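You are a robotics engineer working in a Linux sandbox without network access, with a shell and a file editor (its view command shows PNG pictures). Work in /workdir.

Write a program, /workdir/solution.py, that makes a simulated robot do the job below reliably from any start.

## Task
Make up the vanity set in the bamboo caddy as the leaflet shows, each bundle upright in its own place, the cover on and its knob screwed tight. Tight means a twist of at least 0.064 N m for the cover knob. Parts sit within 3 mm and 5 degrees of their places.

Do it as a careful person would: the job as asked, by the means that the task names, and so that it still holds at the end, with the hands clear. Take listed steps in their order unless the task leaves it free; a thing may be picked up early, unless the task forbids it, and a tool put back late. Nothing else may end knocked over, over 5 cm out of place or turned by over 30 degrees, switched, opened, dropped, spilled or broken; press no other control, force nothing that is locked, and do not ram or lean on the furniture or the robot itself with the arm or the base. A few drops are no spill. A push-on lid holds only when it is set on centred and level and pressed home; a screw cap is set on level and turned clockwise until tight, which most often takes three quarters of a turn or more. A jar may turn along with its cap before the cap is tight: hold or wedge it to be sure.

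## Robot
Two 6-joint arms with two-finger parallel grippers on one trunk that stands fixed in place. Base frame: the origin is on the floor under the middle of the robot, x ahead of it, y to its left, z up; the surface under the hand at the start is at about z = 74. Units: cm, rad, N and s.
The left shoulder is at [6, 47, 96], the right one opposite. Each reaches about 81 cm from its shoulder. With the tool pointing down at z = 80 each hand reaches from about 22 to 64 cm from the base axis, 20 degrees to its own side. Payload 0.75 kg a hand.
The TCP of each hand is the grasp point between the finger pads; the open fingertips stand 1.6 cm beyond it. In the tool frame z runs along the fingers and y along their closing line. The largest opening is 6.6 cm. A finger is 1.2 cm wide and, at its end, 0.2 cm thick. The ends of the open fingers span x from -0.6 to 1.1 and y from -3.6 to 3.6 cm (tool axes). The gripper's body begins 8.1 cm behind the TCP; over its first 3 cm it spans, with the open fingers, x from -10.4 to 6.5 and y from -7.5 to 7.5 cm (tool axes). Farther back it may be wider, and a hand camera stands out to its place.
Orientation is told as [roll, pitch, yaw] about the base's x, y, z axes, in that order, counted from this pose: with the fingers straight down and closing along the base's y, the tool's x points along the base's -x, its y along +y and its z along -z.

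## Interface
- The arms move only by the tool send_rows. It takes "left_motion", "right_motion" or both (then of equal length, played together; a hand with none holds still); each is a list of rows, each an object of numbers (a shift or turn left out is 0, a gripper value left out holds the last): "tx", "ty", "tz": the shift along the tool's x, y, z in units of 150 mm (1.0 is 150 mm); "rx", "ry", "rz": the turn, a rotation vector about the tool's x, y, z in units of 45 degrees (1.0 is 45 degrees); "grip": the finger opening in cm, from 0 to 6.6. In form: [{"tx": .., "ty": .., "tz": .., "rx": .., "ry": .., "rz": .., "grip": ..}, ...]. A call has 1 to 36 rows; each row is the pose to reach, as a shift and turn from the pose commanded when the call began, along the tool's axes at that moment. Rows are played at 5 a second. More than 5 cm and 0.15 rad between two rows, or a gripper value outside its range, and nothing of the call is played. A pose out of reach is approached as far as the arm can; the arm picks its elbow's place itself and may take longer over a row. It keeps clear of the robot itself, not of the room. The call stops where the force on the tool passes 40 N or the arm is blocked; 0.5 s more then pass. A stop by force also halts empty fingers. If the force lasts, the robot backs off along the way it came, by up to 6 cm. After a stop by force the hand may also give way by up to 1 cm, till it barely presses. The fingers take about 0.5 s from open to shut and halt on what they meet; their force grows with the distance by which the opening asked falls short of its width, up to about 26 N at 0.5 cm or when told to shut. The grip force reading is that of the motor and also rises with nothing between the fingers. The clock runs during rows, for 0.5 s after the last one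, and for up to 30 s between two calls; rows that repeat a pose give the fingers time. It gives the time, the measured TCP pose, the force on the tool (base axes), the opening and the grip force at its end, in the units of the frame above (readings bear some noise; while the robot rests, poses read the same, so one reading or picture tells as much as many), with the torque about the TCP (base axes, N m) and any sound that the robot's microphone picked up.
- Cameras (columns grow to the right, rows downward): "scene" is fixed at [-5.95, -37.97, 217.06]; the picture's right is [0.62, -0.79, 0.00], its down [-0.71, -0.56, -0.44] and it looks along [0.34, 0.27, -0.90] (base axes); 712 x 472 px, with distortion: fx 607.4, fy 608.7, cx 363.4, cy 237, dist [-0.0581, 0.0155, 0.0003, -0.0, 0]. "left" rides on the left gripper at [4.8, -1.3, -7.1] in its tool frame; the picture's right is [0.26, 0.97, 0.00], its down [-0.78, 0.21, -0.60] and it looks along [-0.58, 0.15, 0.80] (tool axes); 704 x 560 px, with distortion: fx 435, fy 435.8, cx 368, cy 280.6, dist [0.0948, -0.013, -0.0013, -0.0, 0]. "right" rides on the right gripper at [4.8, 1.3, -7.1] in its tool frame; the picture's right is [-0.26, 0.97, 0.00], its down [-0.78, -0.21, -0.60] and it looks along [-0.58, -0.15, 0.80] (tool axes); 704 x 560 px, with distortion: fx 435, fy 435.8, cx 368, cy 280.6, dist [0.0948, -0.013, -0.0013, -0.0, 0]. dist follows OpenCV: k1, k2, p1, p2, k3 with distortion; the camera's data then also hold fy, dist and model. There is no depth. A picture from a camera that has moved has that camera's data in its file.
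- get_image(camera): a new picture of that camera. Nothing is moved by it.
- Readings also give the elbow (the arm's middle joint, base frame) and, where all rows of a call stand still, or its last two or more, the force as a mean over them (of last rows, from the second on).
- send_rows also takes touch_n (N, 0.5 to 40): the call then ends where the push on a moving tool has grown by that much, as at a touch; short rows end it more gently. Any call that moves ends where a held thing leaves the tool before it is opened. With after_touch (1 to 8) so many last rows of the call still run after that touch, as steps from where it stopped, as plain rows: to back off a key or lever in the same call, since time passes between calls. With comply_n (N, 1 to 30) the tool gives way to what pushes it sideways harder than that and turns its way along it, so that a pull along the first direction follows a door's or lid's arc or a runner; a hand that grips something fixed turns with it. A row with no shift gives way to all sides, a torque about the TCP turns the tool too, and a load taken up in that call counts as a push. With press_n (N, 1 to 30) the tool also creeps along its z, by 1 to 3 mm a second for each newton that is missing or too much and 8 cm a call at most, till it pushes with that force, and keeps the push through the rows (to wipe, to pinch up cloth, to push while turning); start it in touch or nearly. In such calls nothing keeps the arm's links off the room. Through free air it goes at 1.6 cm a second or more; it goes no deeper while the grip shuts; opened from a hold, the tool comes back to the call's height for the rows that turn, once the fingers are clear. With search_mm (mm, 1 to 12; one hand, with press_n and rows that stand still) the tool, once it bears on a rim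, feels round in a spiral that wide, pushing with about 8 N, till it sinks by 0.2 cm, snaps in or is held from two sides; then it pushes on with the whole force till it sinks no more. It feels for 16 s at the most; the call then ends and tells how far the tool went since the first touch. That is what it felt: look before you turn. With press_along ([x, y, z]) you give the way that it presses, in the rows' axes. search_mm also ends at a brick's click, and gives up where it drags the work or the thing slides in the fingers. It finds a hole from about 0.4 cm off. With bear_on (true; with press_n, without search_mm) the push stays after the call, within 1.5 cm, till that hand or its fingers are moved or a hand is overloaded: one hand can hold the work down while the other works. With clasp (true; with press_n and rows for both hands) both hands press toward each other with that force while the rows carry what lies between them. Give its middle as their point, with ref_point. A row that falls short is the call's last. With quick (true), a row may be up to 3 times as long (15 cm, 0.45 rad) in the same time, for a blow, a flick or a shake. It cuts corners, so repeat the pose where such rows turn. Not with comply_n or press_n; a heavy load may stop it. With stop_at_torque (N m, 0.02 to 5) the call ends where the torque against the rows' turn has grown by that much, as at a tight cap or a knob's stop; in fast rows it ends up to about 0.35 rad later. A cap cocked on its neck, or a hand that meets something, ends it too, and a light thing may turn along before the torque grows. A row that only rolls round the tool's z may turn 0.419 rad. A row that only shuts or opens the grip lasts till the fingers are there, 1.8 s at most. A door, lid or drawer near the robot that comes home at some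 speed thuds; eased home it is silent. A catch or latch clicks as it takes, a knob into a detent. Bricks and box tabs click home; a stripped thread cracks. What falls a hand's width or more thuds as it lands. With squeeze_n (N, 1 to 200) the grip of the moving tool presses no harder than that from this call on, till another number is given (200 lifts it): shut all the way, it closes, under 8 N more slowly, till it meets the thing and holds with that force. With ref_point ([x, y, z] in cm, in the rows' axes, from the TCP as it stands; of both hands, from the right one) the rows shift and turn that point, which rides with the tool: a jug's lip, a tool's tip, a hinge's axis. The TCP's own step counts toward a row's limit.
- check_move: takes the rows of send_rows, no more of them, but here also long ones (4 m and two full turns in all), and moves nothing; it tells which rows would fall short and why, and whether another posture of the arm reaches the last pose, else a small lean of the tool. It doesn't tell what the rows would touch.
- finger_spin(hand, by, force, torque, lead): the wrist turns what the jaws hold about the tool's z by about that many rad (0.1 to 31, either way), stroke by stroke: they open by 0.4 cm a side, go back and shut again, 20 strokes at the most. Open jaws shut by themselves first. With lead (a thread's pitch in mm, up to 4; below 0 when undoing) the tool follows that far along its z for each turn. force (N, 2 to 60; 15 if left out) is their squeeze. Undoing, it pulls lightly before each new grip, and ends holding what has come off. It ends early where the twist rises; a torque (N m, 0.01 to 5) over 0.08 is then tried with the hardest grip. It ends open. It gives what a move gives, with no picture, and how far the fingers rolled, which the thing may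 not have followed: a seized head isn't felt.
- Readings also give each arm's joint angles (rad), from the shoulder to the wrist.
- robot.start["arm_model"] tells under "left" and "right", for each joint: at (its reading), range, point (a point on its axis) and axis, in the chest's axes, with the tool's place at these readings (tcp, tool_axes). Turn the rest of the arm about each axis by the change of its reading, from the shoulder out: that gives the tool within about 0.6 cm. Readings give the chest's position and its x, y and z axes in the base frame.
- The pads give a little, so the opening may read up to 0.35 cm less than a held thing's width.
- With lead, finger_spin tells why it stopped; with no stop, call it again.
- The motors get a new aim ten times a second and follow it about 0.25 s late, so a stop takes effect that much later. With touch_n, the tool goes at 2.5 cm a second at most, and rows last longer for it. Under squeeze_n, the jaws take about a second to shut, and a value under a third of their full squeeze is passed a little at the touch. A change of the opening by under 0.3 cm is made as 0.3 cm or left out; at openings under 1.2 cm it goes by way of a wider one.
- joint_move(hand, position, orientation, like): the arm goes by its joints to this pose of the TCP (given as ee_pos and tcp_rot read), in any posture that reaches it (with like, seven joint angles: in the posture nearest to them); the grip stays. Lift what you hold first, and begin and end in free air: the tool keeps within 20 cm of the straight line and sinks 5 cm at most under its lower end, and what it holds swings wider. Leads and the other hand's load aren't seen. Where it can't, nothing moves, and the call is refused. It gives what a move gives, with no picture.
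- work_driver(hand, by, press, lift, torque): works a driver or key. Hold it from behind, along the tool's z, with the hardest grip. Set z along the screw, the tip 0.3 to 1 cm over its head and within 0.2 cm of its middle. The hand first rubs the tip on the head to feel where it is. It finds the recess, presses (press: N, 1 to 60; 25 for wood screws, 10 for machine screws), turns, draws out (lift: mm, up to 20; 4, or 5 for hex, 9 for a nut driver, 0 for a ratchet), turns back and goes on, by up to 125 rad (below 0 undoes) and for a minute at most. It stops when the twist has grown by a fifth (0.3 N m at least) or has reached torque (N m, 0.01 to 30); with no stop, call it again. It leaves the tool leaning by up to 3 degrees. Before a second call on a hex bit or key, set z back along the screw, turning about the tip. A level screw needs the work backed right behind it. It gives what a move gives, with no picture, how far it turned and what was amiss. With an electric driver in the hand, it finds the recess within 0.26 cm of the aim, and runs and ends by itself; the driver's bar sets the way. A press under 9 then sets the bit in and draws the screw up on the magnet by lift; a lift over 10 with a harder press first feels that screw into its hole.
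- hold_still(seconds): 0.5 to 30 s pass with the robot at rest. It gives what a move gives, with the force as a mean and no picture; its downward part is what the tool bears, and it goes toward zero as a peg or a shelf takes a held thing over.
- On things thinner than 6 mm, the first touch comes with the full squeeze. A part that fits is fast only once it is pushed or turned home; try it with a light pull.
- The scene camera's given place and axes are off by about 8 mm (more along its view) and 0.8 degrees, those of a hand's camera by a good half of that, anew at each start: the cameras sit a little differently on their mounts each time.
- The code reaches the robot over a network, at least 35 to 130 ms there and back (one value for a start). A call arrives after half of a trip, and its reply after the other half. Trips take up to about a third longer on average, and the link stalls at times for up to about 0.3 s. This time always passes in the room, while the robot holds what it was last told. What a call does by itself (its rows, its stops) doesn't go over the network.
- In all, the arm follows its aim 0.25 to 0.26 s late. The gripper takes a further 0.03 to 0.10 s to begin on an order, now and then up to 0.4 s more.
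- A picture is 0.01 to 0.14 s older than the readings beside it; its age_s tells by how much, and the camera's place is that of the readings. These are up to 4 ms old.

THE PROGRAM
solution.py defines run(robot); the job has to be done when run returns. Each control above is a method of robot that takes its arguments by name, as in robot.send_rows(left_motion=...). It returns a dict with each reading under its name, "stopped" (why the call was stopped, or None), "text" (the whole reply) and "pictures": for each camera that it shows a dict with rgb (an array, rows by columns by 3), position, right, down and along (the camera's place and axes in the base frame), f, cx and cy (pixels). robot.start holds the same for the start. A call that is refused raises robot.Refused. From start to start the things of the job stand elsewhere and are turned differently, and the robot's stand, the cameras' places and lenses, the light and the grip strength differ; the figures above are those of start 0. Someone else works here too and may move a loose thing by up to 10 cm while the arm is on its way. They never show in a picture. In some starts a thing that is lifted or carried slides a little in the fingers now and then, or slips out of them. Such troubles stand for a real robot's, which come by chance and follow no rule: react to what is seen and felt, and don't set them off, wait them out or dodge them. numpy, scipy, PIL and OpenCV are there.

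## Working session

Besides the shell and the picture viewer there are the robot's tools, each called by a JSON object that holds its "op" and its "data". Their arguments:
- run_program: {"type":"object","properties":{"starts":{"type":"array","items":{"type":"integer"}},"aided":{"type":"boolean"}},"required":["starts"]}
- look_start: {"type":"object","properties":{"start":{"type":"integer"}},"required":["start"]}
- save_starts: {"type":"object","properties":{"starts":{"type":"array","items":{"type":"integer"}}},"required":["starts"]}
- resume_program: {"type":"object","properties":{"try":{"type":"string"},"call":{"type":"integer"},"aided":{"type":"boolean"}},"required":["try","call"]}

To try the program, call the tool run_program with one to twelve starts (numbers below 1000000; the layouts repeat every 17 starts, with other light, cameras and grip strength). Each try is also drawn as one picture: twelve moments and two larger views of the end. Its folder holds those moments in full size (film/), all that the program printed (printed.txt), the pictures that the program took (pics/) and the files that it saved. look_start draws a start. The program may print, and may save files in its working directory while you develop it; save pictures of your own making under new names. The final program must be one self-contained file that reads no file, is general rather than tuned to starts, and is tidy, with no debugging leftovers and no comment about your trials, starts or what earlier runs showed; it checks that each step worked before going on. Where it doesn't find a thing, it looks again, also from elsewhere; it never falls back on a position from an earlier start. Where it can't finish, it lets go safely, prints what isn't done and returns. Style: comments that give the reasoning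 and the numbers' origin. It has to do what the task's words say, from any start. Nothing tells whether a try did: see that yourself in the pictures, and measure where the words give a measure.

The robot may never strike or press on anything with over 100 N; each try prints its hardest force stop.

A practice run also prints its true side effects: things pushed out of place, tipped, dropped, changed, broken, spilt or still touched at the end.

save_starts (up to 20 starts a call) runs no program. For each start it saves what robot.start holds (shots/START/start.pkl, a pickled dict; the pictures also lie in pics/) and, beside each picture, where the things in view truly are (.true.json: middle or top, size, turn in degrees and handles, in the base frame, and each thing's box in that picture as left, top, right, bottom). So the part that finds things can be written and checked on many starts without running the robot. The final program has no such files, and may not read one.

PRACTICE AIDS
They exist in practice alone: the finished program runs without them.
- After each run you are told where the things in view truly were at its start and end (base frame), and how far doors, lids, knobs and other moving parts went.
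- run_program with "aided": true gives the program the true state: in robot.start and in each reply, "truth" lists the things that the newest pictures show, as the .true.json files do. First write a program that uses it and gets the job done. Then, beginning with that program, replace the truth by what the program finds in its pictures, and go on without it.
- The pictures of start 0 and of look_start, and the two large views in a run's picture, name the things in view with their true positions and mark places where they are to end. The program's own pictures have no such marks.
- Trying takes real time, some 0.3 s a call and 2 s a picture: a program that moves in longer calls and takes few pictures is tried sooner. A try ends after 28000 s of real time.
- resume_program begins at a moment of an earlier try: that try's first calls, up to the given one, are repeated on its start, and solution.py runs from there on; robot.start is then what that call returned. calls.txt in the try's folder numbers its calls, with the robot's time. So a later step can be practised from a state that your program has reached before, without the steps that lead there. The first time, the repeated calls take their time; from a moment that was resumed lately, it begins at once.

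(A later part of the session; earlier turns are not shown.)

```bash
cd /workdir; cat src/10_geometry.py src/20_shapes.py src/30_vision.py
```

```text
import cv2
import numpy as np
from scipy.optimize import minimize
from scipy.spatial import ConvexHull
from scipy.spatial.transform import Rotation

# ---------------------------------------------------------------------------
# Poses. A pose is a 4x4 matrix; a twist is (shift in cm, rotation vector).
# ---------------------------------------------------------------------------

UP = np.array([0.0, 0.0, 1.0])


def unit(v):
    v = np.asarray(v, float)
    return v / np.maximum(np.linalg.norm(v, axis=-1, keepdims=True), 1e-12)


def turn(vector):
    return cv2.Rodrigues(np.array(vector, float))[0]


def turn_of(matrix):
    return Rotation.from_matrix(matrix).as_rotvec()


def about_y(angle):
    c, s = np.cos(angle), np.sin(angle)
    return np.array([[c, 0, s], [0, 1, 0], [-s, 0, c]])


def about_z(angle):
    c, s = np.cos(angle), np.sin(angle)
    return np.array([[c, -s, 0], [s, c, 0], [0, 0, 1]])


def swing(start, end):
    """The smallest rotation that takes one direction to another."""
    start, end = unit(start), unit(end)
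    return turn(unit(np.cross(start, end)) * np.arccos(np.clip(start @ end, -1, 1)))


def pose(position=(0, 0, 0), axes=np.eye(3)):
    result = np.eye(4)
    result[:3, :3], result[:3, 3] = axes, position
    return result


def inverse(a):
    return pose(-a[:3, :3].T @ a[:3, 3], a[:3, :3].T)


def carry(a, points):
    return np.asarray(points) @ a[:3, :3].T + a[:3, 3]


def nudge(a, twist):
    """The pose a, shifted and turned along its own axes."""
    return a @ pose(twist[:3], turn(twist[3:]))


def twist_between(a, b):
    """The twist for which nudge(a, twist) is b."""
    step = inverse(a) @ b
    return np.r_[step[:3, 3], turn_of(step[:3, :3])]


def shifted(a, shift):
    """The pose a, shifted along the base's axes."""
    return pose(a[:3, 3] + shift, a[:3, :3])


# ---------------------------------------------------------------------------
# Shapes: unions of convex solids, which a ray caster can trace.
# ---------------------------------------------------------------------------

# Colours of upward faces in a hand camera's picture. Only their ratios are
# used, so exposure and colour cast drop out.
COLOURS = {
    "table": (165, 165, 158), "mat": (74, 80, 85), "beech": (165, 135, 95),
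    "bamboo": (175, 132, 70), "label": (40, 125, 95), "block": (135, 92, 62),
    "walnut": (85, 54, 38), "pink": (205, 100, 140), "pink tips": (170, 110, 135),
    "pink sticks": (140, 65, 95),
    "black": (42, 42, 44), "sticks": (110, 90, 70), "white": (235, 228, 232),
    "blue": (40, 85, 175), "steel": (200, 200, 205), "robot": (38, 37, 37),
    "clear": (130, 141, 141),
}
MATERIAL = {name: number for number, name in enumerate(COLOURS)}
PALETTE = np.array(list(COLOURS.values()), float)


class Solid:
    """The convex hull of some points."""

    def __init__(self, points, material, traced=True):
        self.points = np.array(points, float)
        self.material = MATERIAL[material]
        hull = ConvexHull(self.points)
        _, first, face = np.unique(hull.equations.round(5), axis=0,
                                   return_index=True, return_inverse=True)
        self.normals = hull.equations[first, :3].astype(np.float32)
        self.offsets = -hull.equations[first, 3].astype(np.float32)
        self.middle = (self.points.min(0) + self.points.max(0)) / 2
        self.radius = np.linalg.norm(self.points - self.middle, axis=1).max()
        self.edges = []
        for i, others in enumerate(hull.neighbors if traced else ()):
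            for k, j in enumerate(others):
                if i < j and face[i] != face[j]:
                    a, b = np.delete(hull.simplices[i], k)
                    self.edges.append((a, b, hull.equations[i, :3], hull.equations[j, :3]))


def box(xs, ys, zs, material, traced=True):
    return Solid([(x, y, z) for x in xs for y in ys for z in zs], material, traced)


def lathe(profile, material, sides=24):
    """A convex turned solid from (radius, height) pairs."""
    angles = np.arange(sides) * 2 * np.pi / sides
    return Solid([(r * np.cos(a), r * np.sin(a), z) for r, z in profile for a in angles], material)


class Shape:
    """Solids in one frame, with points strewn along their edges."""

    def __init__(self, solids, spacing=0.2):
        self.solids = solids
        self.corners = np.vstack([s.points for s in solids])
        rows, base = [], 0
        for solid in solids:
            for a, b, n1, n2 in solid.edges:
                length = np.linalg.norm(solid.points[a] - solid.points[b])
                # Long edges get their points more thinly, or they would outvote the rest.
                count = max(1, int(round(min(length, 3 * np.sqrt(length)) / spacing)))
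                rows += [(base + a, base + b, (i + 0.5) / count, *n1, *n2, solid.material)
                         for i in range(count)]
            base += len(solid.points)
        rows = np.array(rows).reshape(-1, 10)
        rows = rows[np.random.default_rng(0).permutation(len(rows))]
        self.ends, self.share = rows[:, :2].astype(int), rows[:, 2:3]
        start, end = self.corners[self.ends[:, 0]], self.corners[self.ends[:, 1]]
        self.points = start + (end - start) * self.share
        self.tangents = unit(end - start)
        self.faces = rows[:, 3:9].reshape(-1, 2, 3)
        self.materials = rows[:, 9].astype(int)


def trace(things, eye, rays):
    """Follow unit rays from the eye through [(shape, pose)].

    Gives, for each ray, the distance, material and normal of the first opaque
    face, the number of clear walls before it and the index of the thing hit.
    """
    count = len(rays)
    depth = np.full(count, 1e4)
    material = np.full(count, MATERIAL["table"])
    normal = np.tile(UP, (count, 1))
    owner = np.full(count, -1)
    clear = []
    for index, (shape, place) in enumerate(things):
        origin = (eye - place[:3, 3]) @ place[:3, :3]
        local = (rays @ place[:3, :3]).astype(np.float32)
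        for solid in shape.solids:
            offset = solid.middle - origin
            near = np.flatnonzero(local @ offset > np.sqrt(max(offset @ offset - solid.radius ** 2, 0))
                                  if offset @ offset > solid.radius ** 2 else np.ones(count))
            if not len(near):
                continue
            slope = local[near] @ solid.normals.T
            slope[np.abs(slope) < 1e-7] = 1e-7
            cut = (solid.offsets - solid.normals @ origin.astype(np.float32)) / slope
            entries = np.where(slope < 0, cut, -1e9)
            enter = entries.max(1)
            hit = (enter < np.where(slope > 0, cut, 1e9).min(1)) & (enter > 0)
            if solid.material == MATERIAL["clear"]:
                clear.append((near[hit], enter[hit]))
                continue
            hit &= enter < depth[near]
            which = near[hit]
            depth[which], material[which], owner[which] = enter[hit], solid.material, index
            normal[which] = solid.normals[entries[hit].argmax(1)] @ place[:3, :3].T
    layers = np.zeros(count)
    for which, enter in clear:
        layers[which] += enter < depth[which]
    return depth, material, normal, layers, owner


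def shade(material, normal, layers):
    """The colour that a traced ray should show: light comes from above."""
    light = np.where(material == MATERIAL["robot"], 1.0, 0.72 + 0.28 * normal[:, 2])
    colour = PALETTE[material] * light[:, None]
    through = 0.72 ** layers[:, None]
    return colour * through + PALETTE[MATERIAL["clear"]] * (1 - through)


# ---------------------------------------------------------------------------
# Fitting a shape's edges to a picture.
# ---------------------------------------------------------------------------

def sample(image, where):
    """Bilinear lookup at an array of (column, row) places."""
    flat = np.ascontiguousarray(where, np.float32).reshape(-1, 2)
    padded = np.zeros((-(-len(flat) // 1024) * 1024, 2), np.float32)  # remap limits a side's length
    padded[:len(flat)] = flat
    values = cv2.remap(image, padded.reshape(-1, 1024, 2), None, cv2.INTER_LINEAR,
                       borderMode=cv2.BORDER_REPLICATE)
    return values.reshape(len(padded), -1)[:len(flat)].reshape(*where.shape[:-1], -1)


class Picture:
    """A camera's picture with its lens."""

    def __init__(self, data):
        self.rgb = data["rgb"].astype(np.float32)
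        self.size = np.array(self.rgb.shape[1::-1])
        self.focal = np.array([data["f"], data.get("fy", data["f"])])
        self.centre = np.array([data["cx"], data["cy"]])
        self.dist = np.array(data.get("dist", np.zeros(5)), float)
        axes = Rotation.from_matrix(np.array([data["right"], data["down"], data["along"]]).T)
        self.told_pose = pose(data["position"], axes.as_matrix())
        # Added before colours are divided, so that grain in dark places stays small.
        self.floor = 0.08 * float(np.median(self.rgb)) + 3
        self.smooth = cv2.GaussianBlur(self.rgb, (0, 0), 0.7)
        self.levels = {}

    def project(self, points):
        """Pixels of points given in the camera's frame."""
        xy = points[..., :2] / np.maximum(points[..., 2:], 0.1)
        x, y = xy[..., 0], xy[..., 1]
        k1, k2, p1, p2, k3 = self.dist
        r2 = np.minimum(x * x + y * y, 2.0)
        gain = 1 + r2 * (k1 + r2 * (k2 + r2 * k3))
        bent = np.stack([x * gain + 2 * p1 * x * y + p2 * (r2 + 2 * x * x),
                         y * gain + 2 * p2 * x * y + p1 * (r2 + 2 * y * y)], -1)
        return bent * self.focal + self.centre

    def rays(self, pixels):
        """Unit rays, in the camera's frame, through pixels."""
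        pixels = np.asarray(pixels, float)
        points = np.concatenate([(pixels - self.centre) / self.focal, np.ones_like(pixels[..., :1])], -1)
        for _ in range(5):
            points[..., :2] += (pixels - self.project(points)) / self.focal
        return unit(points)

    def inside(self, pixels, margin=4):
        return ((pixels > margin) & (pixels < self.size - 1 - margin)).all(-1)

    def steps(self, blur):
        """Gradients of log colour at this blur, scaled to the height of a step."""
        if blur not in self.levels:
            log = np.log(cv2.GaussianBlur(self.rgb, (0, 0), blur) + self.floor)
            gain = np.hypot(blur, 1.0) * np.sqrt(2 * np.pi) / 8
            self.levels[blur] = [cv2.Sobel(log, cv2.CV_32F, *order, scale=gain)
                                 for order in ((1, 0), (0, 1))]
        return self.levels[blur]


class Edges:
    """The edge points of one thing that a camera should see, and the colour step across each."""

    def __init__(self, picture, camera, shape, place, others, blur=1.0, most=600):
        seen = inverse(camera) @ place
        eye = inverse(seen)[:3, 3]
        facing = (np.einsum("nij,nj->ni", shape.faces, eye - shape.points) > 0).any(1)
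        points = carry(seen, shape.points)
        index = np.flatnonzero((facing | (shape.materials == MATERIAL["clear"])) & (points[:, 2] > 2)
                               & picture.inside(picture.project(points)))[:5 * most]
        points = points[index]
        distance = np.linalg.norm(points, axis=1)
        ray = unit(points)
        across = np.cross(ray, shape.tangents[index] @ seen[:3, :3].T)
        end_on = np.linalg.norm(across, axis=1) < 0.15
        across = unit(across) * (0.7 + 0.7 * blur) / picture.focal[0]
        rays = unit(np.vstack([ray, ray - across, ray + across])) @ camera[:3, :3].T
        depth, material, normal, layers, owner = trace([(shape, place)] + others, camera[:3, 3], rays)
        colour = np.log(shade(material, normal, layers) + 8).reshape(3, -1, 3)
        depth, owner, material = depth.reshape(3, -1), owner.reshape(3, -1), material.reshape(3, -1)
        hidden = (depth[0] < distance - 0.12) | ((owner > 0) & (depth < distance)).any(0)
        step = colour[2] - colour[1]
        # Behind an edge of the same material it is shadowed, by about a third.
        alike = material[1] == material[2]
        hits = (rays * depth.reshape(-1, 1)).reshape(3, -1, 3)
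        apart = np.abs(((hits[2] - hits[1]) * normal.reshape(3, -1, 3)[1:]).sum(-1)).max(0) > 0.2
        shadowed = alike & apart & (owner[1:] == 0).any(0) & (material[1] != MATERIAL["robot"])
        step -= (0.35 * shadowed * np.clip(depth[2] - depth[1], -1, 1))[:, None]
        # Shadows make brightness less telling than hue (Fisher's weighting).
        grey = step.mean(1, keepdims=True)
        weighted = (step - grey) + grey * np.where(alike, 1.0, 0.15)[:, None]
        self.filter = unit(weighted)
        self.height = (self.filter * step).sum(1)
        keep = np.flatnonzero(~hidden & ~end_on & (self.height > 0.04))[:most]
        self.index, self.filter, self.height = index[keep], self.filter[keep], self.height[keep]
        self.points = shape.points[self.index]
        self.pixels = picture.project(points[keep])
        along = picture.project(points[keep] + 0.01 * shape.tangents[self.index] @ seen[:3, :3].T) - self.pixels
        normals = unit(along[:, ::-1] * [1, -1])
        outward = picture.project(ray[keep] + across[keep]) - self.pixels
        self.normals = normals * np.sign((normals * outward).sum(1))[:, None]

    def __len__(self):
        return len(self.index)

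    def scores(self, picture, seen, twists, blur):
        """How well the edges lie on the picture's steps, for each of many twists."""
        axes = seen[:3, :3] @ Rotation.from_rotvec(twists[:, 3:]).as_matrix()
        points = self.points @ axes.transpose(0, 2, 1) + carry(seen, twists[:, :3])[:, None]
        pixels = picture.project(points.astype(np.float32))
        gx, gy = ((sample(g, pixels) * self.filter.astype(np.float32)).sum(-1) for g in picture.steps(blur))
        nx, ny = self.normals.T
        response = np.maximum(gx * nx + gy * ny - 0.7 * np.abs(gx * ny - gy * nx), 0)
        response /= response + 0.4 * self.height
        return np.where(picture.inside(pixels, 0), response, 0.15).mean(1)

    def locate(self, picture, reach):
        """Each edge's offset along its normal, in pixels, and how clear it is (0 to 1)."""
        offsets = np.arange(-reach - 1, reach + 1.01, 0.5)
        lines = self.pixels[:, None] + self.normals[:, None] * offsets[:, None]
        aside = 1.5 * self.normals[:, None, ::-1] * [1, -1]
        profile = sum(sample(picture.smooth, lines + k * aside) for k in (-1, 0, 1)) / 3
        profile /= profile.mean(1, keepdims=True) + picture.floor
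        profile = np.einsum("nkc,nc->nk", profile, self.filter)
        slope = 3.0 * (profile[:, 2:] - profile[:, :-2]) / self.height[:, None]
        before, here, after = slope[:, :-2], slope[:, 1:-1], slope[:, 2:]
        clearness = np.where((here >= before) & (here > after), np.maximum(here, 0), 0)
        clearness /= clearness + 0.4
        offsets = offsets[2:-2]
        best = (clearness * np.exp(-0.5 * (offsets / reach) ** 2)).argmax(1)
        pick = np.arange(len(best)), best
        bend = np.minimum(before[pick] - 2 * here[pick] + after[pick], -1e-9)
        fine = np.clip(0.5 * (before[pick] - after[pick]) / bend, -1, 1)
        return offsets[best] + 0.5 * fine, clearness[pick]

    def jacobian(self, picture, seen):
        """Pixels along each normal for a unit of each part of the thing's twist."""
        now = picture.project(carry(seen, self.points))
        moved = [picture.project(carry(nudge(seen, twist), self.points)) for twist in 1e-4 * np.eye(6)]
        return np.einsum("knc,nc->nk", np.array(moved) - now, self.normals) / 1e-4


class Fit:
    """Where a thing lies in one picture.

    spread is the covariance of the twist by which it may be off the expected
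    place. The result is that twist, the information that the edges gave about
    it, and the share of the edges that were found (support).
    """

    def __init__(self, picture, camera, shape, place, others, spread, rng):
        self.twist, self.information, self.pull = np.zeros(6), np.zeros((6, 6)), np.zeros(6)
        self.support, self.count = 0.0, 0
        self.picture, self.camera, self.shape, self.place, self.others = picture, camera, shape, place, others
        self.seen = inverse(camera) @ place
        self.spread = spread + 1e-9 * np.eye(6)
        self.stiffness = np.linalg.inv(self.spread)
        if self.search(rng):
            self.polish()

    def edges(self, blur, most):
        self.found = Edges(self.picture, self.camera, self.shape, nudge(self.place, self.twist),
                           self.others, blur, most)
        return self.found

    def blur_for(self, edges, spread):
        jacobian = edges.jacobian(self.picture, nudge(self.seen, self.twist))
        return np.sqrt(np.einsum("ni,ij,nj->n", jacobian, spread, jacobian).mean())

    def search(self, rng):
        """Draw twists, keep the best and draw again around them, ever sharper."""
        edges = self.edges(1.0, 150)
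        if len(edges) < 8:
            return False
        spread, elite, blur = self.spread * 1.5, self.twist[None], None
        width = self.blur_for(edges, spread)
        for stage in range(12):
            if width < 1.0:
                break
            level = next((b for b in (8, 4, 2) if width > 2.0 * b), 1)
            if level != blur or stage == 1:
                blur, edges = level, self.edges(min(level, 3), 150)
                if len(edges) < 8:
                    return False
            count = int(np.clip(150 * width, 300, 3000)) if stage == 0 else 500
            twists = np.vstack([elite, elite[rng.integers(len(elite), size=count)]
                                + rng.multivariate_normal(np.zeros(6), spread, count, method="eigh")])
            local = twists - self.twist
            local[:, :3] = local[:, :3] @ turn(self.twist[3:])
            score = edges.scores(self.picture, nudge(self.seen, self.twist), local, blur)
            score -= 0.003 * np.einsum("ni,ij,nj->n", twists, self.stiffness, twists)
            elite = twists[np.argsort(-score)[:12]]
            self.twist = elite[0]
            # The next draws stay wide in the directions that the picture says little about.
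            jacobian = edges.jacobian(self.picture, nudge(self.seen, self.twist))
            width *= 0.55 if stage else 0.35
            spread = np.linalg.inv(2 * self.stiffness + 5 * jacobian.T @ jacobian / len(edges) / width ** 2)
        return True

    def polish(self):
        """Least squares on the edges' offsets, with outliers weighted down."""
        for reach, scale in ((4, 2.0), (3, 1.0), (2, 0.7)):
            edges = self.edges(1.0, 500)
            if len(edges) < 8:
                return
            offset, clearness = edges.locate(self.picture, reach)
            jacobian = edges.jacobian(self.picture, nudge(self.seen, self.twist))
            # Neighbours share their errors: 60 points at most count as independent, at 0.5 px each.
            worth = min(1.0, 60 / len(edges)) / 0.5 ** 2
            change = np.zeros(6)
            for _ in range(5):
                miss = offset - jacobian @ change
                weight = worth * clearness ** 2 / (1 + (miss / scale) ** 2) ** 2
                information = jacobian.T @ (weight[:, None] * jacobian)
                pull = jacobian.T @ (weight * offset)
                change = np.linalg.solve(information + self.stiffness, pull - self.stiffness @ self.twist)
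            self.information, self.pull = information, pull + information @ self.twist
            self.twist = self.twist + change
        self.offset, self.clearness = offset, clearness
        self.good = (np.abs(offset - jacobian @ change) < 1.2) & (clearness > 0.4)
        self.support, self.count = self.good.mean(), len(edges)
```

```bash
cd /workdir; cat dev/lib.py dev/models.py dev/b.py dev/kin0.py
```

```text
import sys,glob; sys.path.insert(0,'/workdir/dev')
from geo0 import *
for f in ['src/10_geometry.py','src/20_shapes.py','src/30_vision.py','dev/models.py']:
    exec(compile(open('/workdir/'+f).read(),f,'exec'))
TABLE=(Shape([box((-100,200),(-200,200),(70,74),'table',False)]),np.eye(4))
def render(pic,cam,things,step=2):
    u,v=np.meshgrid(np.arange(0,pic.size[0],step)+(step-1)/2,np.arange(0,pic.size[1],step)+(step-1)/2)
    r=pic.rays(np.stack([u,v],-1).reshape(-1,2))@cam[:3,:3].T
    d,m,n,l,o=trace(things,cam[:3,3],r)
    return shade(m,n,l).reshape(*u.shape,3).clip(0,255).astype(np.uint8)
def overlay(pic,fits,s=1,gamma=0.8):
    im=cv2.resize((255*(pic.rgb/255)**gamma).astype(np.uint8),None,fx=s,fy=s,interpolation=cv2.INTER_CUBIC)
    for f in fits:
        if not f.count: continue
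        for p,g in zip(f.found.pixels,f.good):
            x,y=np.round((p+.5)*s-.5).astype(int); im[y:y+(2 if s<2 else 2),x:x+2]=(0,255,0) if g else (255,0,0)
    return im
def load(run):
    return pickle.load(open(f'/workdir/runs/{run}/shots.pkl','rb'))
def adj(T):
    A=np.zeros((6,6)); R=T[:3,:3]; p=T[:3,3]; A[:3,:3]=A[3:,3:]=R
    A[:3,3:]=np.array([[0,-p[2],p[1]],[p[2],0,-p[0]],[-p[1],p[0],0]])@R; return A
def nominal(h):
    s=1 if h=='right' else -1
    R=Rotation.from_matrix(np.array([[-.2575*s,.966,0],[-.7755,-.2066*s,-.5965],[-.577,-.154*s,.802]]).T).as_matrix()
    return T4([4.8,1.25*s,-7.1],R)
def shape_jac(pic,seen,e,shape,corners_fn,P,keys):
    """pixels along normals per unit of each shape parameter"""
    def px(V):
        a,b=V[shape.ends[e.index,0]],V[shape.ends[e.index,1]]
        return pic.project(carry(seen,a+(b-a)*shape.share[e.index]))
    p0=px(shape.corners)
    return np.array([((px(V)-p0)*e.normals).sum(1)/1e-3 for V in corners_fn]).T
def perturbed(fn,P,keys):
    return [np.vstack([s.points for s in fn({**P,k:P[k]+1e-3})]) for k in keys]
# parametrised models for fitting
P0=dict(cx=8.1,cy=2.9,sh=3.0,top=4.0,ix=7.5,iy=2.3,lx=7.8,ly=2.6,ch=3.6,tx=7.6,ty=2.4,floor=0.4,
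        sx=2.55,sw=0.25,rt=0.25,ry=1.9,rz=3.4,fw=0.45,ft=0.1,rtop=4.0,
        lbx=2.0,lb0=1.1,lb1=2.5,
        ng=0.05,nt=0.6,nh=1.0,nx=6.6,ny=1.4,
        h1=15.0,h2=21.0,hv=5.0,hx=1.0,hy=2.9,hh=1.5,hsx=0.3,hsy=2.25,
        bx=28.0,by=15.0,bv=1.0,bz=-0.1,mx=27.6,my=14.6,bb=-0.9)
def board_solids(P):
    g=type('g',(),P); S=[]
    S.append(box((-g.bx,g.bx),(g.bv-g.by,g.bv+g.by),(g.bb,g.bz),'beech'))
    S.append(box((-g.mx,g.mx),(g.bv-g.my,g.bv+g.my),(g.bz-0.01,0),'mat'))
    for a in (-1,1):
        for b in (-1,1):
            S.append(box((a*(g.cx+g.ng),a*(g.cx+g.ng+g.nt)),(b*g.ny,b*(g.cy+g.ng+g.nt)),(0,g.nh),'block'))
            S.append(box((a*g.nx,a*(g.cx+g.ng)),(b*(g.cy+g.ng),b*(g.cy+g.ng+g.nt)),(0,g.nh),'block'))
    for u in (g.h1,g.h2):
        for a in (-1,1):
            S.append(box((u+a*g.hsx,u+a*g.hx),(g.hv-g.hy,g.hv+g.hy),(0,g.hh),'block'))
            S.append(box((u-g.hsx,u+g.hsx),(g.hv+a*g.hsy,g.hv+a*g.hy),(0,g.hh),'block'))
    S.append(box((-g.ix,g.ix),(-g.iy,g.iy),(0,g.floor),'bamboo'))
    for a in (-1,1):
        S.append(box((-g.cx,g.cx),(a*g.iy,a*g.cy),(0,g.sh),'bamboo'))
        S.append(box((a*g.ix,a*g.cx),(-g.iy,g.iy),(0,g.sh),'bamboo'))
        ring=[(g.ix,g.iy,g.sh),(g.lx,g.ly,g.sh),(g.lx,g.ly,g.ch),(g.tx,g.ty,g.top),(g.ix,g.iy,g.top)]
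        S.append(Solid([(b*x,a*y,z) for b in (-1,1) for x,y,z in ring],'bamboo'))
        S.append(Solid([(a*x,b*y,z) for b in (-1,1) for x,y,z in ring],'bamboo'))
        for u in (-g.sx,g.sx):
            for b in (-1,1):
                ys=(a*g.ry,a*g.iy)
                S.append(box((u+b*g.sw,u+b*(g.sw+g.rt)),ys,(g.floor,g.rz),'bamboo'))
                S.append(Solid([(u+b*x,y,z) for y in ys for x,z in ((g.sw,g.rz),(g.sw+g.rt,g.rz),(g.fw,g.rtop),(g.fw+g.ft,g.rtop))],'bamboo'))
    S.append(box((-g.lbx,g.lbx),(-g.cy-0.01,-g.cy),(g.lb0,g.lb1),'label'))
    return S
F0=dict(z=1.6,xa=0.8,xb=-0.25,y0=0.0,t=0.1,zb=-2.0,xa2=1.45,xb2=-0.9,t2=1.75,xi2=1.3,yi2=0.15,xo2=-0.9)
def finger_solid(F,side,gap,traced=True):
    g=type('g',(),F); y=gap/2
    return Solid([(g.xa,side*(y+g.y0),g.z),(g.xb,side*(y+g.y0),g.z),(g.xa,side*(y+g.t),g.z),(g.xb,side*(y+g.t),g.z),
                  (g.xi2,side*(y+g.yi2),g.zb),(g.xb2,side*(y+g.yi2),g.zb),(g.xa2,side*(y+g.t2),g.zb),(g.xo2,side*(y+g.t2),g.zb)],'robot',traced)
FF=dict(F0,xa=0.775,xb=-0.275,y0=0.0,t=0.03,xa2=1.43,xb2=-1.52,t2=1.78,xi2=1.13,yi2=0.34,xo2=-1.5)
def hand_block(gap,m=0.06):
    S=[]
    for s in (-1,1):
        y=gap/2
        S.append(Solid([(x,s*(y+t),1.6+m) for x in (0.78+m,-0.28-m) for t in (-m,0.1+m)]+[(x,s*(y+t),-5.6) for x,t in ((1.5,0.68-m),(-2.8-m,0.68-m),(2.1+m,3.55+m),(-2.8,3.55))],'robot',False))
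        S.append(box((-2.8,2.0),(s*(y+0.5),s*(y+5.5)),(-8.1,-2.9),'robot',False))
    return Shape(S)
def m_knob(P):
    g=type('g',(),P)
    return [lathe([(g.r0,0),(g.r0,g.z0)],'walnut',16),lathe([(g.r1,g.z0),(g.r1,g.z1)],'walnut',16),lathe([(g.r1,g.z1),(g.r2,g.z2),(g.r2,g.z3),(g.r3,g.z4)],'walnut',24)]
def m_swab(tips,sticks,band):
    def f(P):
        g=type('g',(),P); S=[lathe([(g.rb,-g.zb),(g.rb,g.zb)],band)]
        for a in (-1,1):
            S+=[lathe([(g.rs,a*g.zb),(g.rs,a*g.zs)],sticks),lathe([(g.rh,a*g.zs),(g.rh,a*g.zh),(g.re,a*g.ze)],tips)]
        return S
    return f
def m_pads(P):
    g=type('g',(),P)
    return [lathe([(g.rb,-g.zb),(g.rb,g.zb)],'blue')]+[lathe([(g.r,a*g.zb),(g.r,a*g.ze)],'white') for a in (-1,1)]
def m_cover(P):
    g=type('g',(),P); S=[box((-g.x,g.x),(-g.y,g.y),(g.h-g.tt,g.h),'clear')]
    for a in (-1,1):
        S+=[box((-g.x,g.x),(a*(g.y-g.t),a*g.y),(0,g.h-g.tt),'clear'),box((a*(g.x-g.t),a*g.x),(-g.y+g.t,g.y-g.t),(0,g.h-g.tt),'clear')]
    return S+[lathe([(g.r,g.h),(g.r,g.hs)],'steel',12)]
def m_div(P):
    g=type('g',(),P); return [box((-g.t,g.t),(-g.w,g.w),(0,g.h),'walnut')]
SW=dict(rb=1.85,zb=1.3,rs=1.75,zs=2.5,rh=1.82,zh=3.35,re=1.6,ze=3.7)
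MODELS={'knob':(m_knob,dict(r0=.85,z0=.3,r1=.6,z1=.8,r2=1.38,z2=1.4,z3=2.25,r3=1.05,z4=2.6),0),
 'pink':(m_swab('pink tips','pink sticks','pink'),SW,3.75),'black':(m_swab('black','sticks','black'),SW,3.75),
 'blue':(m_pads,dict(rb=1.85,zb=1.3,r=1.8,ze=3.45),3.45),
 'clear':(m_cover,dict(x=8.1,y=2.9,h=6.0,tt=.3,t=.3,r=.28,hs=6.8),0),'divider':(m_div,dict(t=.2,w=2.15,h=6.6),0.3)}
import numpy as np, cv2, pickle, time, os
from scipy.spatial.transform import Rotation as Rot
R0=np.diag([-1.,1.,-1.])
def rpy2R(r): return Rot.from_euler('xyz',r).as_matrix()@R0
class Rig:
    def __init__(s,robot):
        s.r=robot; s.last=robot.start; s.log=[]; s.shots=[]
    def pose(s,h): return np.array(s.last[h+'_ee_pos']), rpy2R(s.last[h+'_tcp_rot'])
    def rows(s,h,p,R,step=2.5,rstep=0.1,grip=None,hold=2):
        p0,Rr=s.pose(h)
        d=Rr.T@(np.array(p)-p0); w=Rot.from_matrix(Rr.T@R).as_rotvec()
        n=int(max(1,np.ceil(np.linalg.norm(d)/step),np.ceil(np.linalg.norm(w)/rstep)))
        n=min(n,36-hold)
        rows=[]
        for i in list(range(1,n+1))+[n]*hold:
            a=i/n
            r=dict(tx=d[0]*a/15,ty=d[1]*a/15,tz=d[2]*a/15,rx=w[0]*a/(np.pi/4),ry=w[1]*a/(np.pi/4),rz=w[2]*a/(np.pi/4))
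            r={k:float(v) for k,v in r.items()}
            if grip is not None: r['grip']=grip
            rows.append(r)
        return rows
    def send(s,h,rows,**k):
        t=time.time()
        s.last=s.r.send_rows(**{h+'_motion':rows},**k); s.dt=time.time()-t
        return s.last
    def go(s,h,p,R,**k):
        kk={a:k.pop(a) for a in list(k) if a in('step','rstep','grip','hold')}
        return s.send(h,s.rows(h,p,R,**kk),**k)
    def shot(s,cam,tag=''):
        o=s.r.get_image(camera=cam)
        s.shots.append(dict(tag=tag,cam=cam,reply=o,last={k:v for k,v in s.last.items() if k!='pictures'}))
        return o
    def save(s,name='shots.pkl'): pickle.dump(s.shots,open(name,'wb'))
def _rx(a): c,s=np.cos(a),np.sin(a); return np.array([[1,0,0],[0,c,-s],[0,s,c]])
def _ry(a): c,s=np.cos(a),np.sin(a); return np.array([[c,0,s],[0,1,0],[-s,0,c]])
def _rz(a): c,s=np.cos(a),np.sin(a); return np.array([[c,-s,0],[s,c,0],[0,0,1]])
SH={'left':np.array([6,47,96.]),'right':np.array([6,-47,96.])}
def fk(h,q):
    sg=-1 if h=='left' else 1
    R=_rz(sg*q[0])@_ry(q[1]); p=SH[h]+R@[6,0,30]
    R=R@_ry(q[2]); p=p+R@[0,0,30]
    R=R@_rz(sg*q[3])@_ry(q[4]); p=p+R@[0,0,19.96]
    return p,R@_rz(sg*q[5])
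def ik(h,p,R):
    sg=-1 if h=='left' else 1
    w=np.array(p)-19.96*R[:,2]-SH[h]
    a=np.arctan2(w[1],w[0]); r=np.hypot(w[0],w[1]); d=np.linalg.norm(w); L=np.hypot(6,30); o=np.arctan2(6,30)
    c=(d*d-L*L-900)/(2*L*30); e=np.arccos(np.clip(c,-1,1))
    q2=np.arctan2(r,w[2])-np.arctan2(30*np.sin(e),L+30*np.cos(e))-o; q3=e+o
    M=(_rz(a)@_ry(q2+q3)).T@R
    q5=np.arccos(M[2,2]); q4=np.arctan2(M[1,2],M[0,2]); q6=np.arctan2(M[2,1],-M[2,0])
    return np.array([sg*a,q2,q3,sg*q4,q5,sg*q6])
def q6(o,h): return np.delete(np.array(o[h+'_joint angles']),2)
CAMP={'left':np.array([4.8,-1.3,-7.1]),'right':np.array([4.8,1.3,-7.1])}
CAMA={'left':np.array([-0.58,0.15,0.80]),'right':np.array([-0.58,-0.15,0.80])}
class Rig2(Rig):
    def __init__(s,robot):
        super().__init__(robot); s.qc={h:ik(h,*s.pose(h)) for h in SH}; s.cmd={h:s.pose(h) for h in SH}
    def play(s,h,poses,grip=None,**k):
        for i in range(0,len(poses),36):
            p0,Rc=s.cmd[h]; rows=[]
            for p,R in poses[i:i+36]:
                v=np.r_[Rc.T@(p-p0)/15,Rot.from_matrix(Rc.T@R).as_rotvec()/(np.pi/4)]
                rows.append({a:float(x) for a,x in zip(('tx','ty','tz','rx','ry','rz'),v)})
                if grip is not None: rows[-1]['grip']=grip
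            o=s.send(h,rows,**k); s.cmd[h]=(p,R)
            s.log.append((h,ik(h,p,R),{a:b for a,b in o.items() if a not in('pictures',)}))
            if o['stopped']: print('STOP',o['stopped'])
        s.qc[h]=ik(h,p,R); return o
    def goq(s,h,q,step=2.5,hold=2,**k):
        q0=s.qc[h]; p0,Ra=fk(h,q0); p1,Rb=fk(h,q)
        n=int(max(1,np.ceil(np.linalg.norm(p1-p0)/step),np.ceil(np.abs(q-q0).sum()/0.14)))
        P=[fk(h,q0+(q-q0)*i/n) for i in list(range(1,n+1))+[n]*hold]
        return s.play(h,P,**k)
    def line(s,h,p,R,step=1.0,hold=2,**k):
        p0,Ra=s.cmd[h]; w=Rot.from_matrix(Ra.T@R).as_rotvec(); p=np.array(p,float)
        n=int(max(1,np.ceil(np.linalg.norm(p-p0)/step),np.ceil(np.linalg.norm(w)/0.08)))
        P=[(p0+(p-p0)*i/n,Ra@Rot.from_rotvec(w*i/n).as_matrix()) for i in list(range(1,n+1))+[n]*hold]
        return s.play(h,P,**k)
def okq(h,p,R,reach=59.8):
    q=ik(h,p,R)
    return np.linalg.norm(np.array(p)-19.96*R[:,2]-SH[h])<reach and 0.35<q[4]<2.05 and abs(q[3])<1.5 and abs(q[5])<2.8 and q[1]<1.17
def _rx(a): c,s=np.cos(a),np.sin(a); return np.array([[1,0,0],[0,c,-s],[0,s,c]])
def _ry(a): c,s=np.cos(a),np.sin(a); return np.array([[c,0,s],[0,1,0],[-s,0,c]])
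def _rz(a): c,s=np.cos(a),np.sin(a); return np.array([[c,-s,0],[s,c,0],[0,0,1]])
SH={'left':np.array([6,47,96.]),'right':np.array([6,-47,96.])}
def fk(h,q):
    sg=-1 if h=='left' else 1
    R=_rz(sg*q[0])@_ry(q[1]); p=SH[h]+R@[6,0,30]
    R=R@_ry(q[2]); p=p+R@[0,0,30]
    R=R@_rz(sg*q[3])@_ry(q[4]); p=p+R@[0,0,19.96]
    return p,R@_rz(sg*q[5])
def ik(h,p,R):
    sg=-1 if h=='left' else 1
    w=np.array(p)-19.96*R[:,2]-SH[h]
    a=np.arctan2(w[1],w[0]); r=np.hypot(w[0],w[1]); d=np.linalg.norm(w); L=np.hypot(6,30); o=np.arctan2(6,30)
    c=(d*d-L*L-900)/(2*L*30); e=np.arccos(np.clip(c,-1,1))
    q2=np.arctan2(r,w[2])-np.arctan2(30*np.sin(e),L+30*np.cos(e))-o; q3=e+o
    M=(_rz(a)@_ry(q2+q3)).T@R
    q5=np.arccos(M[2,2]); q4=np.arctan2(M[1,2],M[0,2]); q6=np.arctan2(M[2,1],-M[2,0])
    return np.array([sg*a,q2,q3,sg*q4,q5,sg*q6])
def q6(o,h): return np.delete(np.array(o[h+'_joint angles']),2)
```

```bash
cd /workdir; cat dev/geo0.py dev/fit_arm.py dev/fit_things.py dev/fit_fingers.py dev/mont.py; cat solution.py | tail -40; ls shots/0 shots/0/pics; cat shots/0/pics/000_scene.true.json
```

```text
import sys; sys.path.insert(0,'/workdir/dev')
from b import *
np.set_printoptions(linewidth=200,suppress=True,precision=3)
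def T4(p,R):
    T=np.eye(4); T[:3,:3]=R; T[:3,3]=p; return T
def camT(pic): 
    R=np.array([pic['right'],pic['down'],pic['along']]).T
    u,_,v=np.linalg.svd(R); return T4(pic['position'],u@v)
def proj(pic,Xc):
    x=Xc[...,0]/Xc[...,2]; y=Xc[...,1]/Xc[...,2]; k1,k2,p1,p2,k3=pic['dist']; r=x*x+y*y; r=np.minimum(r,2.5)
    f=1+k1*r+k2*r*r+k3*r**3
    return np.stack([pic['f']*(x*f+2*p1*x*y+p2*(r+2*x*x))+pic['cx'],pic['fy']*(y*f+p1*(r+2*y*y)+2*p2*x*y)+pic['cy']],-1)
def tf(T,X): return X@T[:3,:3].T+T[:3,3]
def rect(a,b,z,c=(0,0)):
    P=np.array([[-a,-b,z],[a,-b,z],[a,b,z],[-a,b,z]])+[c[0],c[1],0]; return [(P[i],P[(i+1)%4]) for i in range(4)]
def draw(im,pic,Tco,segs,col=(255,0,0),s=1):
    for a,b in segs:
        X=tf(Tco,np.linspace(a,b,12)); X=X[X[:,2]>1]
        if len(X)<2: continue
        uv=(proj(pic,X)+.5)*s-.5
        cv2.polylines(im,[np.round(uv*16).astype(np.int32)],False,col,1,cv2.LINE_AA,4)
def sheet(ims,cols,out,scale=1):
    ims=[cv2.resize(i,None,fx=scale,fy=scale,interpolation=cv2.INTER_AREA) for i in ims]
    h=max(i.shape[0] for i in ims); w=max(i.shape[1] for i in ims); W=np.zeros((h*((len(ims)+cols-1)//cols),w*cols,3),np.uint8)
    for k,i in enumerate(ims): W[k//cols*h:k//cols*h+i.shape[0],k%cols*w:k%cols*w+i.shape[1]]=i
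    cv2.imwrite(out,W[...,::-1])
import json
def truth(st,name):
    return [t for t in json.load(open(f'/workdir/shots/{st%17}/pics/000_scene.true.json'))['things'] if name in t['name']]
def caddyT(st):
    c=truth(st,'caddy')[0]
    return T4([*c['centre'][:2],74.9],Rot.from_euler('z',c['yaw'],degrees=True).as_matrix())
import sys; sys.path.insert(0,'/workdir/dev')
from lib import *
from scipy.optimize import least_squares
D=pickle.load(open('/workdir/dev/armdata.pkl','rb'))
def grav(h,q):
    # rough gravity torques (kg cm): upper arm, forearm, hand
    def U(q):
        sg=-1 if h=='left' else 1
        R=_rz(sg*q[0])@_ry(q[1]); e=R@[6,0,30]; u=0.8*(R@[2,0,20])[2]
        R=R@_ry(q[2]); w=e+R@[0,0,30]; u+=0.75*(e+R@[0,0,17])[2]
        R=R@_rz(sg*q[3])@_ry(q[4]); u+=0.7*(w+R@[0,0,8])[2]
        R=R@_rz(sg*q[5]); u+=0.1*(w+R@[-7,0,10])[2]
        return u
    return np.array([-(U(q+1e-4*e)-U(q))/1e-4 for e in np.eye(6)])
from b import _rz,_ry
def run(terms,verbose=False):
    out=[]
    for k,L in D.items():
        h=k[1]; G=[grav(h,q) for q,_,_ in L]
        def res(x):
            r=[]
            for (q,T,sg),g in zip(L,G):
                dq=x[:6].copy()
                if 'g' in terms: dq+=x[6:12]*g/[30,60,30,4,6,1]
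                if 's' in terms: dq+=x[12:18]*np.tanh(g/[1,2,1,.3,.3,.1])
                if 'd' in terms: dq+=x[18:24]*sg
                if 'k' in terms: dq+=x[24:30]*(q-[.8,.5,1.3,0,1.2,0])
                Tm=T4(*fk(h,q+dq))
                if 't' in terms: Tm=nudge(Tm,x[30:36]*[10,10,10,1,1,1])
                Tm=nudge(T4([45,0,75],np.eye(3)),x[36:42]*[10,10,10,1,1,1]*([1,1,1,1,1,1] if 'b' in terms else [1,1,0,0,0,1]))@T4([-45,0,-75],np.eye(3))@Tm
                r.append(np.r_[T[:3,3]-Tm[:3,3],15*turn_of(T[:3,:3]@Tm[:3,:3].T)])
            return np.r_[np.ravel(r),x*np.r_[[.5]*6,[2]*24,[3]*6,[3]*6]]
        s=least_squares(res,np.zeros(42),loss='soft_l1',f_scale=0.1); r=s.fun[:-42].reshape(-1,6)
        out.append(np.r_[r.std(0)[:3]*10,np.degrees(r.std(0)[3:]/15)])
        if verbose: print(k,(s.x*1000).round().astype(int).reshape(-1,6).tolist(),out[-1].round(2))
    print(terms,'mm/deg',np.mean(out,0).round(2))
for t in sys.argv[1:]: run(t.strip('V'),'V' in t)
import sys; sys.path.insert(0,'/workdir/dev')
from lib import *
P,CAM=pickle.load(open('/workdir/dev/board.pkl','rb')); M=pickle.load(open('/workdir/dev/fingers2.pkl','rb'))[1]
SS={st:load(f'004_start{st}') for st in (3,4,7)}; B=Shape(board_solids(P)); HB=hand_block(6.6); rng=np.random.default_rng(0)
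def place(st,name):
    t=truth(st,name)[0]; return T4([*t['centre'][:2],74.9+MODELS[name][2]],about_z(np.radians(t['yaw'])))
ims=[]
for name in sys.argv[1:]:
    fn,Q,_=MODELS[name]; Q=dict(Q); keys=[k for k in Q if k not in ('r1',)]; T={st:place(st,name) for st in SS}; Q0=dict(Q)
    occ={st:[TABLE,(B,caddyT(st))]+[(Shape(MODELS[n][0](MODELS[n][1])),place(st,n)) for n in MODELS if n!=name] for st in SS}
    views=[]
    for (st,i),cam in CAM.items():
        x=carry(inverse(cam),T[st][:3,3]); s=SS[st][i]
        if x[2]>3 and np.linalg.norm(x)<38 and abs(x[0]/x[2])<.8 and abs(x[1]/x[2])<.65: views.append((np.linalg.norm(x),st,i,cam,s['cam']))
    views=sorted(views,key=lambda v:v[0])[:45]
    for it,(reach,sc) in enumerate([(7,4),(5,2),(4,1.5),(3,1),(3,1),(3,1)]):
        sh=Shape(fn(Q),.12); V=perturbed(fn,Q,keys); n=len(keys)+18; H=np.zeros((n,n)); b=np.zeros(n); sup=[]; out=[]; cols={}
        for j,k in enumerate(keys): H[j,j]=100; b[j]=100*(Q0[k]-Q[k])
        for j in range(3): k=len(keys)+6*j; H[k:k+6,k:k+6]+=np.diag([1,1,1e7,1e9,1e9,1e2 if name in('clear','divider') else 1e9])
        for _,st,i,cam,h in views:
            pic=Picture(SS[st][i]['reply']['pictures'][h]); oth=occ[st]+[(HB,cam@inverse(nominal(h))@M[st,h])]
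            e=Edges(pic,cam,sh,T[st],oth,most=1000)
            if len(e)<15: continue
            seen=inverse(cam)@T[st]; off,cl=e.locate(pic,reach); w=cl**2/(1+(off/sc)**2)**2
            J=np.zeros((len(e),n)); J[:,:len(keys)]=shape_jac(pic,seen,e,sh,V,Q,keys); k=len(keys)+6*list(SS).index(st); J[:,k:k+6]=e.jacobian(pic,seen)
            H+=J.T@(w[:,None]*J); b+=J.T@(w*off); good=(abs(off)<1.2)&(cl>.4); sup.append(good.mean())
            if it==5:
                if len(e)>100 and len(out)<2:
                    c=e.pixels.mean(0); r=int(np.abs(e.pixels-c).max()+8); s=380/(2*r)
                    im=overlay(pic,[type('f',(),dict(count=1,found=e,good=good))],s); x0,y0=np.maximum((c-r)*s,0).astype(int); out.append(im[y0:y0+380,x0:x0+380])
                px=rng.uniform([5,5],pic.size-5,(6000,2)); d,m,nn,l,o=trace([(sh,T[st])]+oth,cam[:3,3],pic.rays(px)@cam[:3,:3].T); c=sample(pic.smooth,px)
                ref=np.median(c[(m==MATERIAL['mat'])&(l==0)],0)
                for mm,ll,cc,nz in zip(m,l,c/ref*PALETTE[MATERIAL['mat']],nn[:,2]): cols.setdefault((list(COLOURS)[mm],int(ll),'up' if nz>.7 else 'side'),[]).append(cc)
        d=np.linalg.solve(H,b)
        for k,x in zip(keys,d): Q[k]+=x
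        for j,st in enumerate(SS): T[st]=nudge(T[st],d[len(keys)+6*j:][:6])
    print(name,len(sup),np.percentile(sup,[5,25,50,75]).round(2),{k:round(float(v),2) for k,v in Q.items()},[twist_between(place(st,name),T[st])[[0,1,5]].round(2).tolist() for st in SS]); ims+=out
    if name in('clear','pink'): print({k:np.median(v,0).round().astype(int).tolist() for k,v in sorted(cols.items()) if len(v)>40})
sheet(ims,4,'/tmp/a1.png')
import sys; sys.path.insert(0,'/workdir/dev')
from lib import *
rng=np.random.default_rng(0); F=dict(F0); M0=pickle.load(open('/workdir/dev/fingers.pkl','rb'))[1]
keys=['xa','y0','t','xa2','xb2','t2','xi2','yi2']
data=[]
for st in (3,4,7):
    for s in load(f'004_start{st}'):
        if s['tag']=='grip': h=s['cam']; data.append(((st,h),s['last'][h+'_finger_gap'],Picture(s['reply']['pictures'][h])))
cams=sorted({d[0] for d in data}); M={c:np.eye(4) for c in cams}   # pose of the fingers in the nominal tool frame
def fs(F,gap): 
    F=dict(F); F['xb']=0.5-F['xa']; return [finger_solid(F,a,gap) for a in (-1,1)]
BG=(Shape([box((-200,200),(-200,200),(30,34),'table',False)]),np.eye(4))
C=np.diag(np.array([.3,.3,.3,.008,.008,.008])**2)
for c,gap,pic in data:
    if gap>6.4:
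        M[c]=nudge(M0[c],np.array([-.25,0,0,0,0,0]))
for it,(reach,sc) in enumerate([(12,8),(12,5),(10,3),(6,2),(4,1),(3,.7),(3,.7),(3,.7),(3,.5),(3,.5)]):
    n=len(keys)+6*len(cams); H=np.eye(n)*1e-3; b=np.zeros(n); ims=[];rs=[]
    for c,gap,pic in data:
        sh=Shape(fs(F,gap),0.1); cam=nominal(c[1]); e=Edges(pic,cam,sh,M[c],[BG]); seen=inverse(cam)@M[c]
        off,cl=e.locate(pic,reach); ok=(e.height>.5)&(e.points[:,2]>-1.9); w=ok*cl**2/(1+(off/sc)**2)**2
        J=np.zeros((len(e),n)); J[:,:len(keys)]=shape_jac(pic,seen,e,sh,perturbed(lambda F:fs(F,gap),F,keys),F,keys)
        k=len(keys)+6*cams.index(c); J[:,k:k+6]=e.jacobian(pic,seen)
        H+=J.T@(w[:,None]*J); b+=J.T@(w*off); rs+=list(off[ok])
        f=type('f',(),dict(count=1,found=e,good=ok&(abs(off)<.7))); ims.append(overlay(pic,[f]))
    for i,c in enumerate(cams):
        k=len(keys)+6*i; Ci=np.linalg.inv(C); H[k:k+6,k:k+6]+=Ci; b[k:k+6]-=Ci@twist_between(np.eye(4),M[c])
    d=np.linalg.solve(H,b)
    for i,k in enumerate(keys): F[k]+=d[i]
    for i,c in enumerate(cams): M[c]=nudge(M[c],d[len(keys)+6*i:][:6])
    print(it,np.median(np.abs(rs)).round(2),{k:round(float(F[k]),3) for k in keys})
for c in cams: print(c,twist_between(np.eye(4),M[c]))
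print(np.sqrt(np.diag(np.linalg.inv(H)))[:12])
pickle.dump((F,M),open('/workdir/dev/fingers2.pkl','wb'))
sheet([ims[i][130:430,100:620] for i in (0,4,6,7,10,13)],3,'/tmp/a1.png',1)
import sys
from PIL import Image, ImageDraw
def mont(files,out,cols=2,scale=1.0,crop=None):
    ims=[Image.open(f).convert('RGB') for f in files]
    if crop: ims=[i.crop(crop) for i in ims]
    w=int(max(i.width for i in ims)*scale); h=int(max(i.height for i in ims)*scale)
    W=Image.new('RGB',(w*cols,h*((len(ims)+cols-1)//cols)))
    for k,(i,f) in enumerate(zip(ims,files)):
        i=i.resize((int(i.width*scale),int(i.height*scale)),Image.LANCZOS); ImageDraw.Draw(i).text((3,3),f.split('/')[-1],fill=(255,0,0))
        W.paste(i,((k%cols)*w,(k//cols)*h))
    W.save(out)
if __name__=='__main__':
    mont(sys.argv[4:],sys.argv[1],int(sys.argv[2]),float(sys.argv[3]))
                if grip is not None: rows[-1]['grip']=grip
            o=s.send(h,rows,**k); s.cmd[h]=(p,R)
            s.log.append((h,ik(h,p,R),{a:b for a,b in o.items() if a not in('pictures',)}))
            if o['stopped']: print('STOP',o['stopped'])
        s.qc[h]=ik(h,p,R); return o
    def goq(s,h,q,step=2.5,hold=2,**k):
        q0=s.qc[h]; p0,Ra=fk(h,q0); p1,Rb=fk(h,q)
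        n=int(max(1,np.ceil(np.linalg.norm(p1-p0)/step),np.ceil(np.abs(q-q0).sum()/0.14)))
        P=[fk(h,q0+(q-q0)*i/n) for i in list(range(1,n+1))+[n]*hold]
        return s.play(h,P,**k)
    def line(s,h,p,R,step=1.0,hold=2,**k):
        p0,Ra=s.cmd[h]; w=Rot.from_matrix(Ra.T@R).as_rotvec(); p=np.array(p,float)
        n=int(max(1,np.ceil(np.linalg.norm(p-p0)/step),np.ceil(np.linalg.norm(w)/0.08)))
        P=[(p0+(p-p0)*i/n,Ra@Rot.from_rotvec(w*i/n).as_matrix()) for i in list(range(1,n+1))+[n]*hold]
        return s.play(h,P,**k)
def okq(h,p,R,reach=59.8):
    q=ik(h,p,R)
    return np.linalg.norm(np.array(p)-19.96*R[:,2]-SH[h])<reach and 0.35<q[4]<2.05 and abs(q[3])<1.5 and abs(q[5])<2.8 and q[1]<1.17
def run(robot):
    g=Rig2(robot); rng=np.random.default_rng(1)
    T={t['name']:t for t in robot.start['truth']}; c=np.array(T['bamboo caddy']['centre'])
    PARK={'left':([28,42,103],R0),'right':([28,-42,103],R0)}
    for h in SH: g.goq(h,ik(h,*PARK[h]))
    g.shot('scene','parked')
    for h in SH:
        sg=1 if h=='right' else -1
        for i in range(24):
            while True:
                tgt=c+[rng.uniform(-3,3),rng.uniform(-5,5),0]
                R=Rot.from_rotvec([sg*rng.uniform(-.3,.7),rng.uniform(-.7,.4),0]).as_matrix()@rpy2R([0,0,sg*rng.uniform(-1.2,2.4)])
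                p=tgt-R@CAMA[h]*rng.uniform(17,30)-R@CAMP[h]
                if not(okq(h,p,R) and p[2]>86.5): continue
                q=ik(h,p,R)
                if min(fk(h,g.qc[h]+(q-g.qc[h])*a)[0][2] for a in np.linspace(0,1,10))>86: break
            g.goq(h,q,hold=3); g.shot(h,'cal')
        g.goq(h,ik(h,*PARK[h]))
        for gr in (6.6,5.8,4.6,3.6,2.7,1.5,0.4):
            g.play(h,[g.cmd[h]]*4,grip=gr); g.shot(h,'grip')
        g.play(h,[g.cmd[h]]*4,grip=6.6)
    g.save(); pickle.dump(g.log,open('log.pkl','wb'))
shots/0:
pics
start.pkl

shots/0/pics:
000_left.json
000_left.png
000_left.true.json
000_right.json
000_right.png
000_right.true.json
000_scene.json
000_scene.png
000_scene.true.json
{"time_s": 0.0, "things": [{"name": "divider", "centre": [47.9, -21.4, 78.5], "size": [0.4, 4.3, 6.6], "yaw": -95.0, "tilt": 0, "foot_top_z": [75.2, 81.8], "box": [446, 281, 461, 303]}, {"name": "divider", "centre": [47.4, -27.4, 78.5], "size": [0.4, 4.3, 6.6], "yaw": -95.0, "tilt": 0, "foot_top_z": [75.2, 81.8], "box": [465, 297, 480, 318]}, {"name": "pink swab bundle", "centre": [46.9, 18.6, 78.6], "size": [3.7, 3.7, 7.5], "yaw": 121.0, "tilt": 0, "foot_top_z": [74.9, 82.4], "box": [316, 194, 332, 219]}, {"name": "blue banded pad stack", "centre": [62.0, -24.7, 76.3], "size": [3.7, 3.7, 6.9], "yaw": 83.0, "tilt": 80, "foot_top_z": [73.6, 79.0], "box": [480, 247, 508, 277]}, {"name": "black swab bundle", "centre": [35.3, -15.1, 78.6], "size": [3.7, 3.7, 7.5], "yaw": -142.0, "tilt": 0, "foot_top_z": [74.9, 82.4], "box": [394, 304, 410, 328]}, {"name": "clear cover", "centre": [58.0, -9.7, 78.3], "size": [16.2, 5.8, 6.8], "yaw": 70.0, "tilt": 0, "foot_top_z": [74.9, 81.7], "box": [410, 205, 466, 272]}, {"name": "cover knob", "centre": [41.5, 9.9, 76.2], "size": [2.8, 2.8, 2.6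], "yaw": -27.0, "tilt": 0, "foot_top_z": [74.9, 77.5], "box": [331, 238, 342, 250]}, {"name": "bamboo caddy", "centre": [44.3, -6.1, 76.9], "size": [16.2, 5.8, 4.0], "yaw": -95.0, "tilt": 0, "foot_top_z": [74.9, 78.9], "box": [362, 241, 426, 300]}, {"name": "vanity set kitting board", "centre": [45.3, -6.1, 75.2], "size": [56.0, 30.0, 2.4], "yaw": -95.0, "tilt": 0, "foot_top_z": [74.0, 76.4], "box": [277, 171, 520, 390]}]}
```

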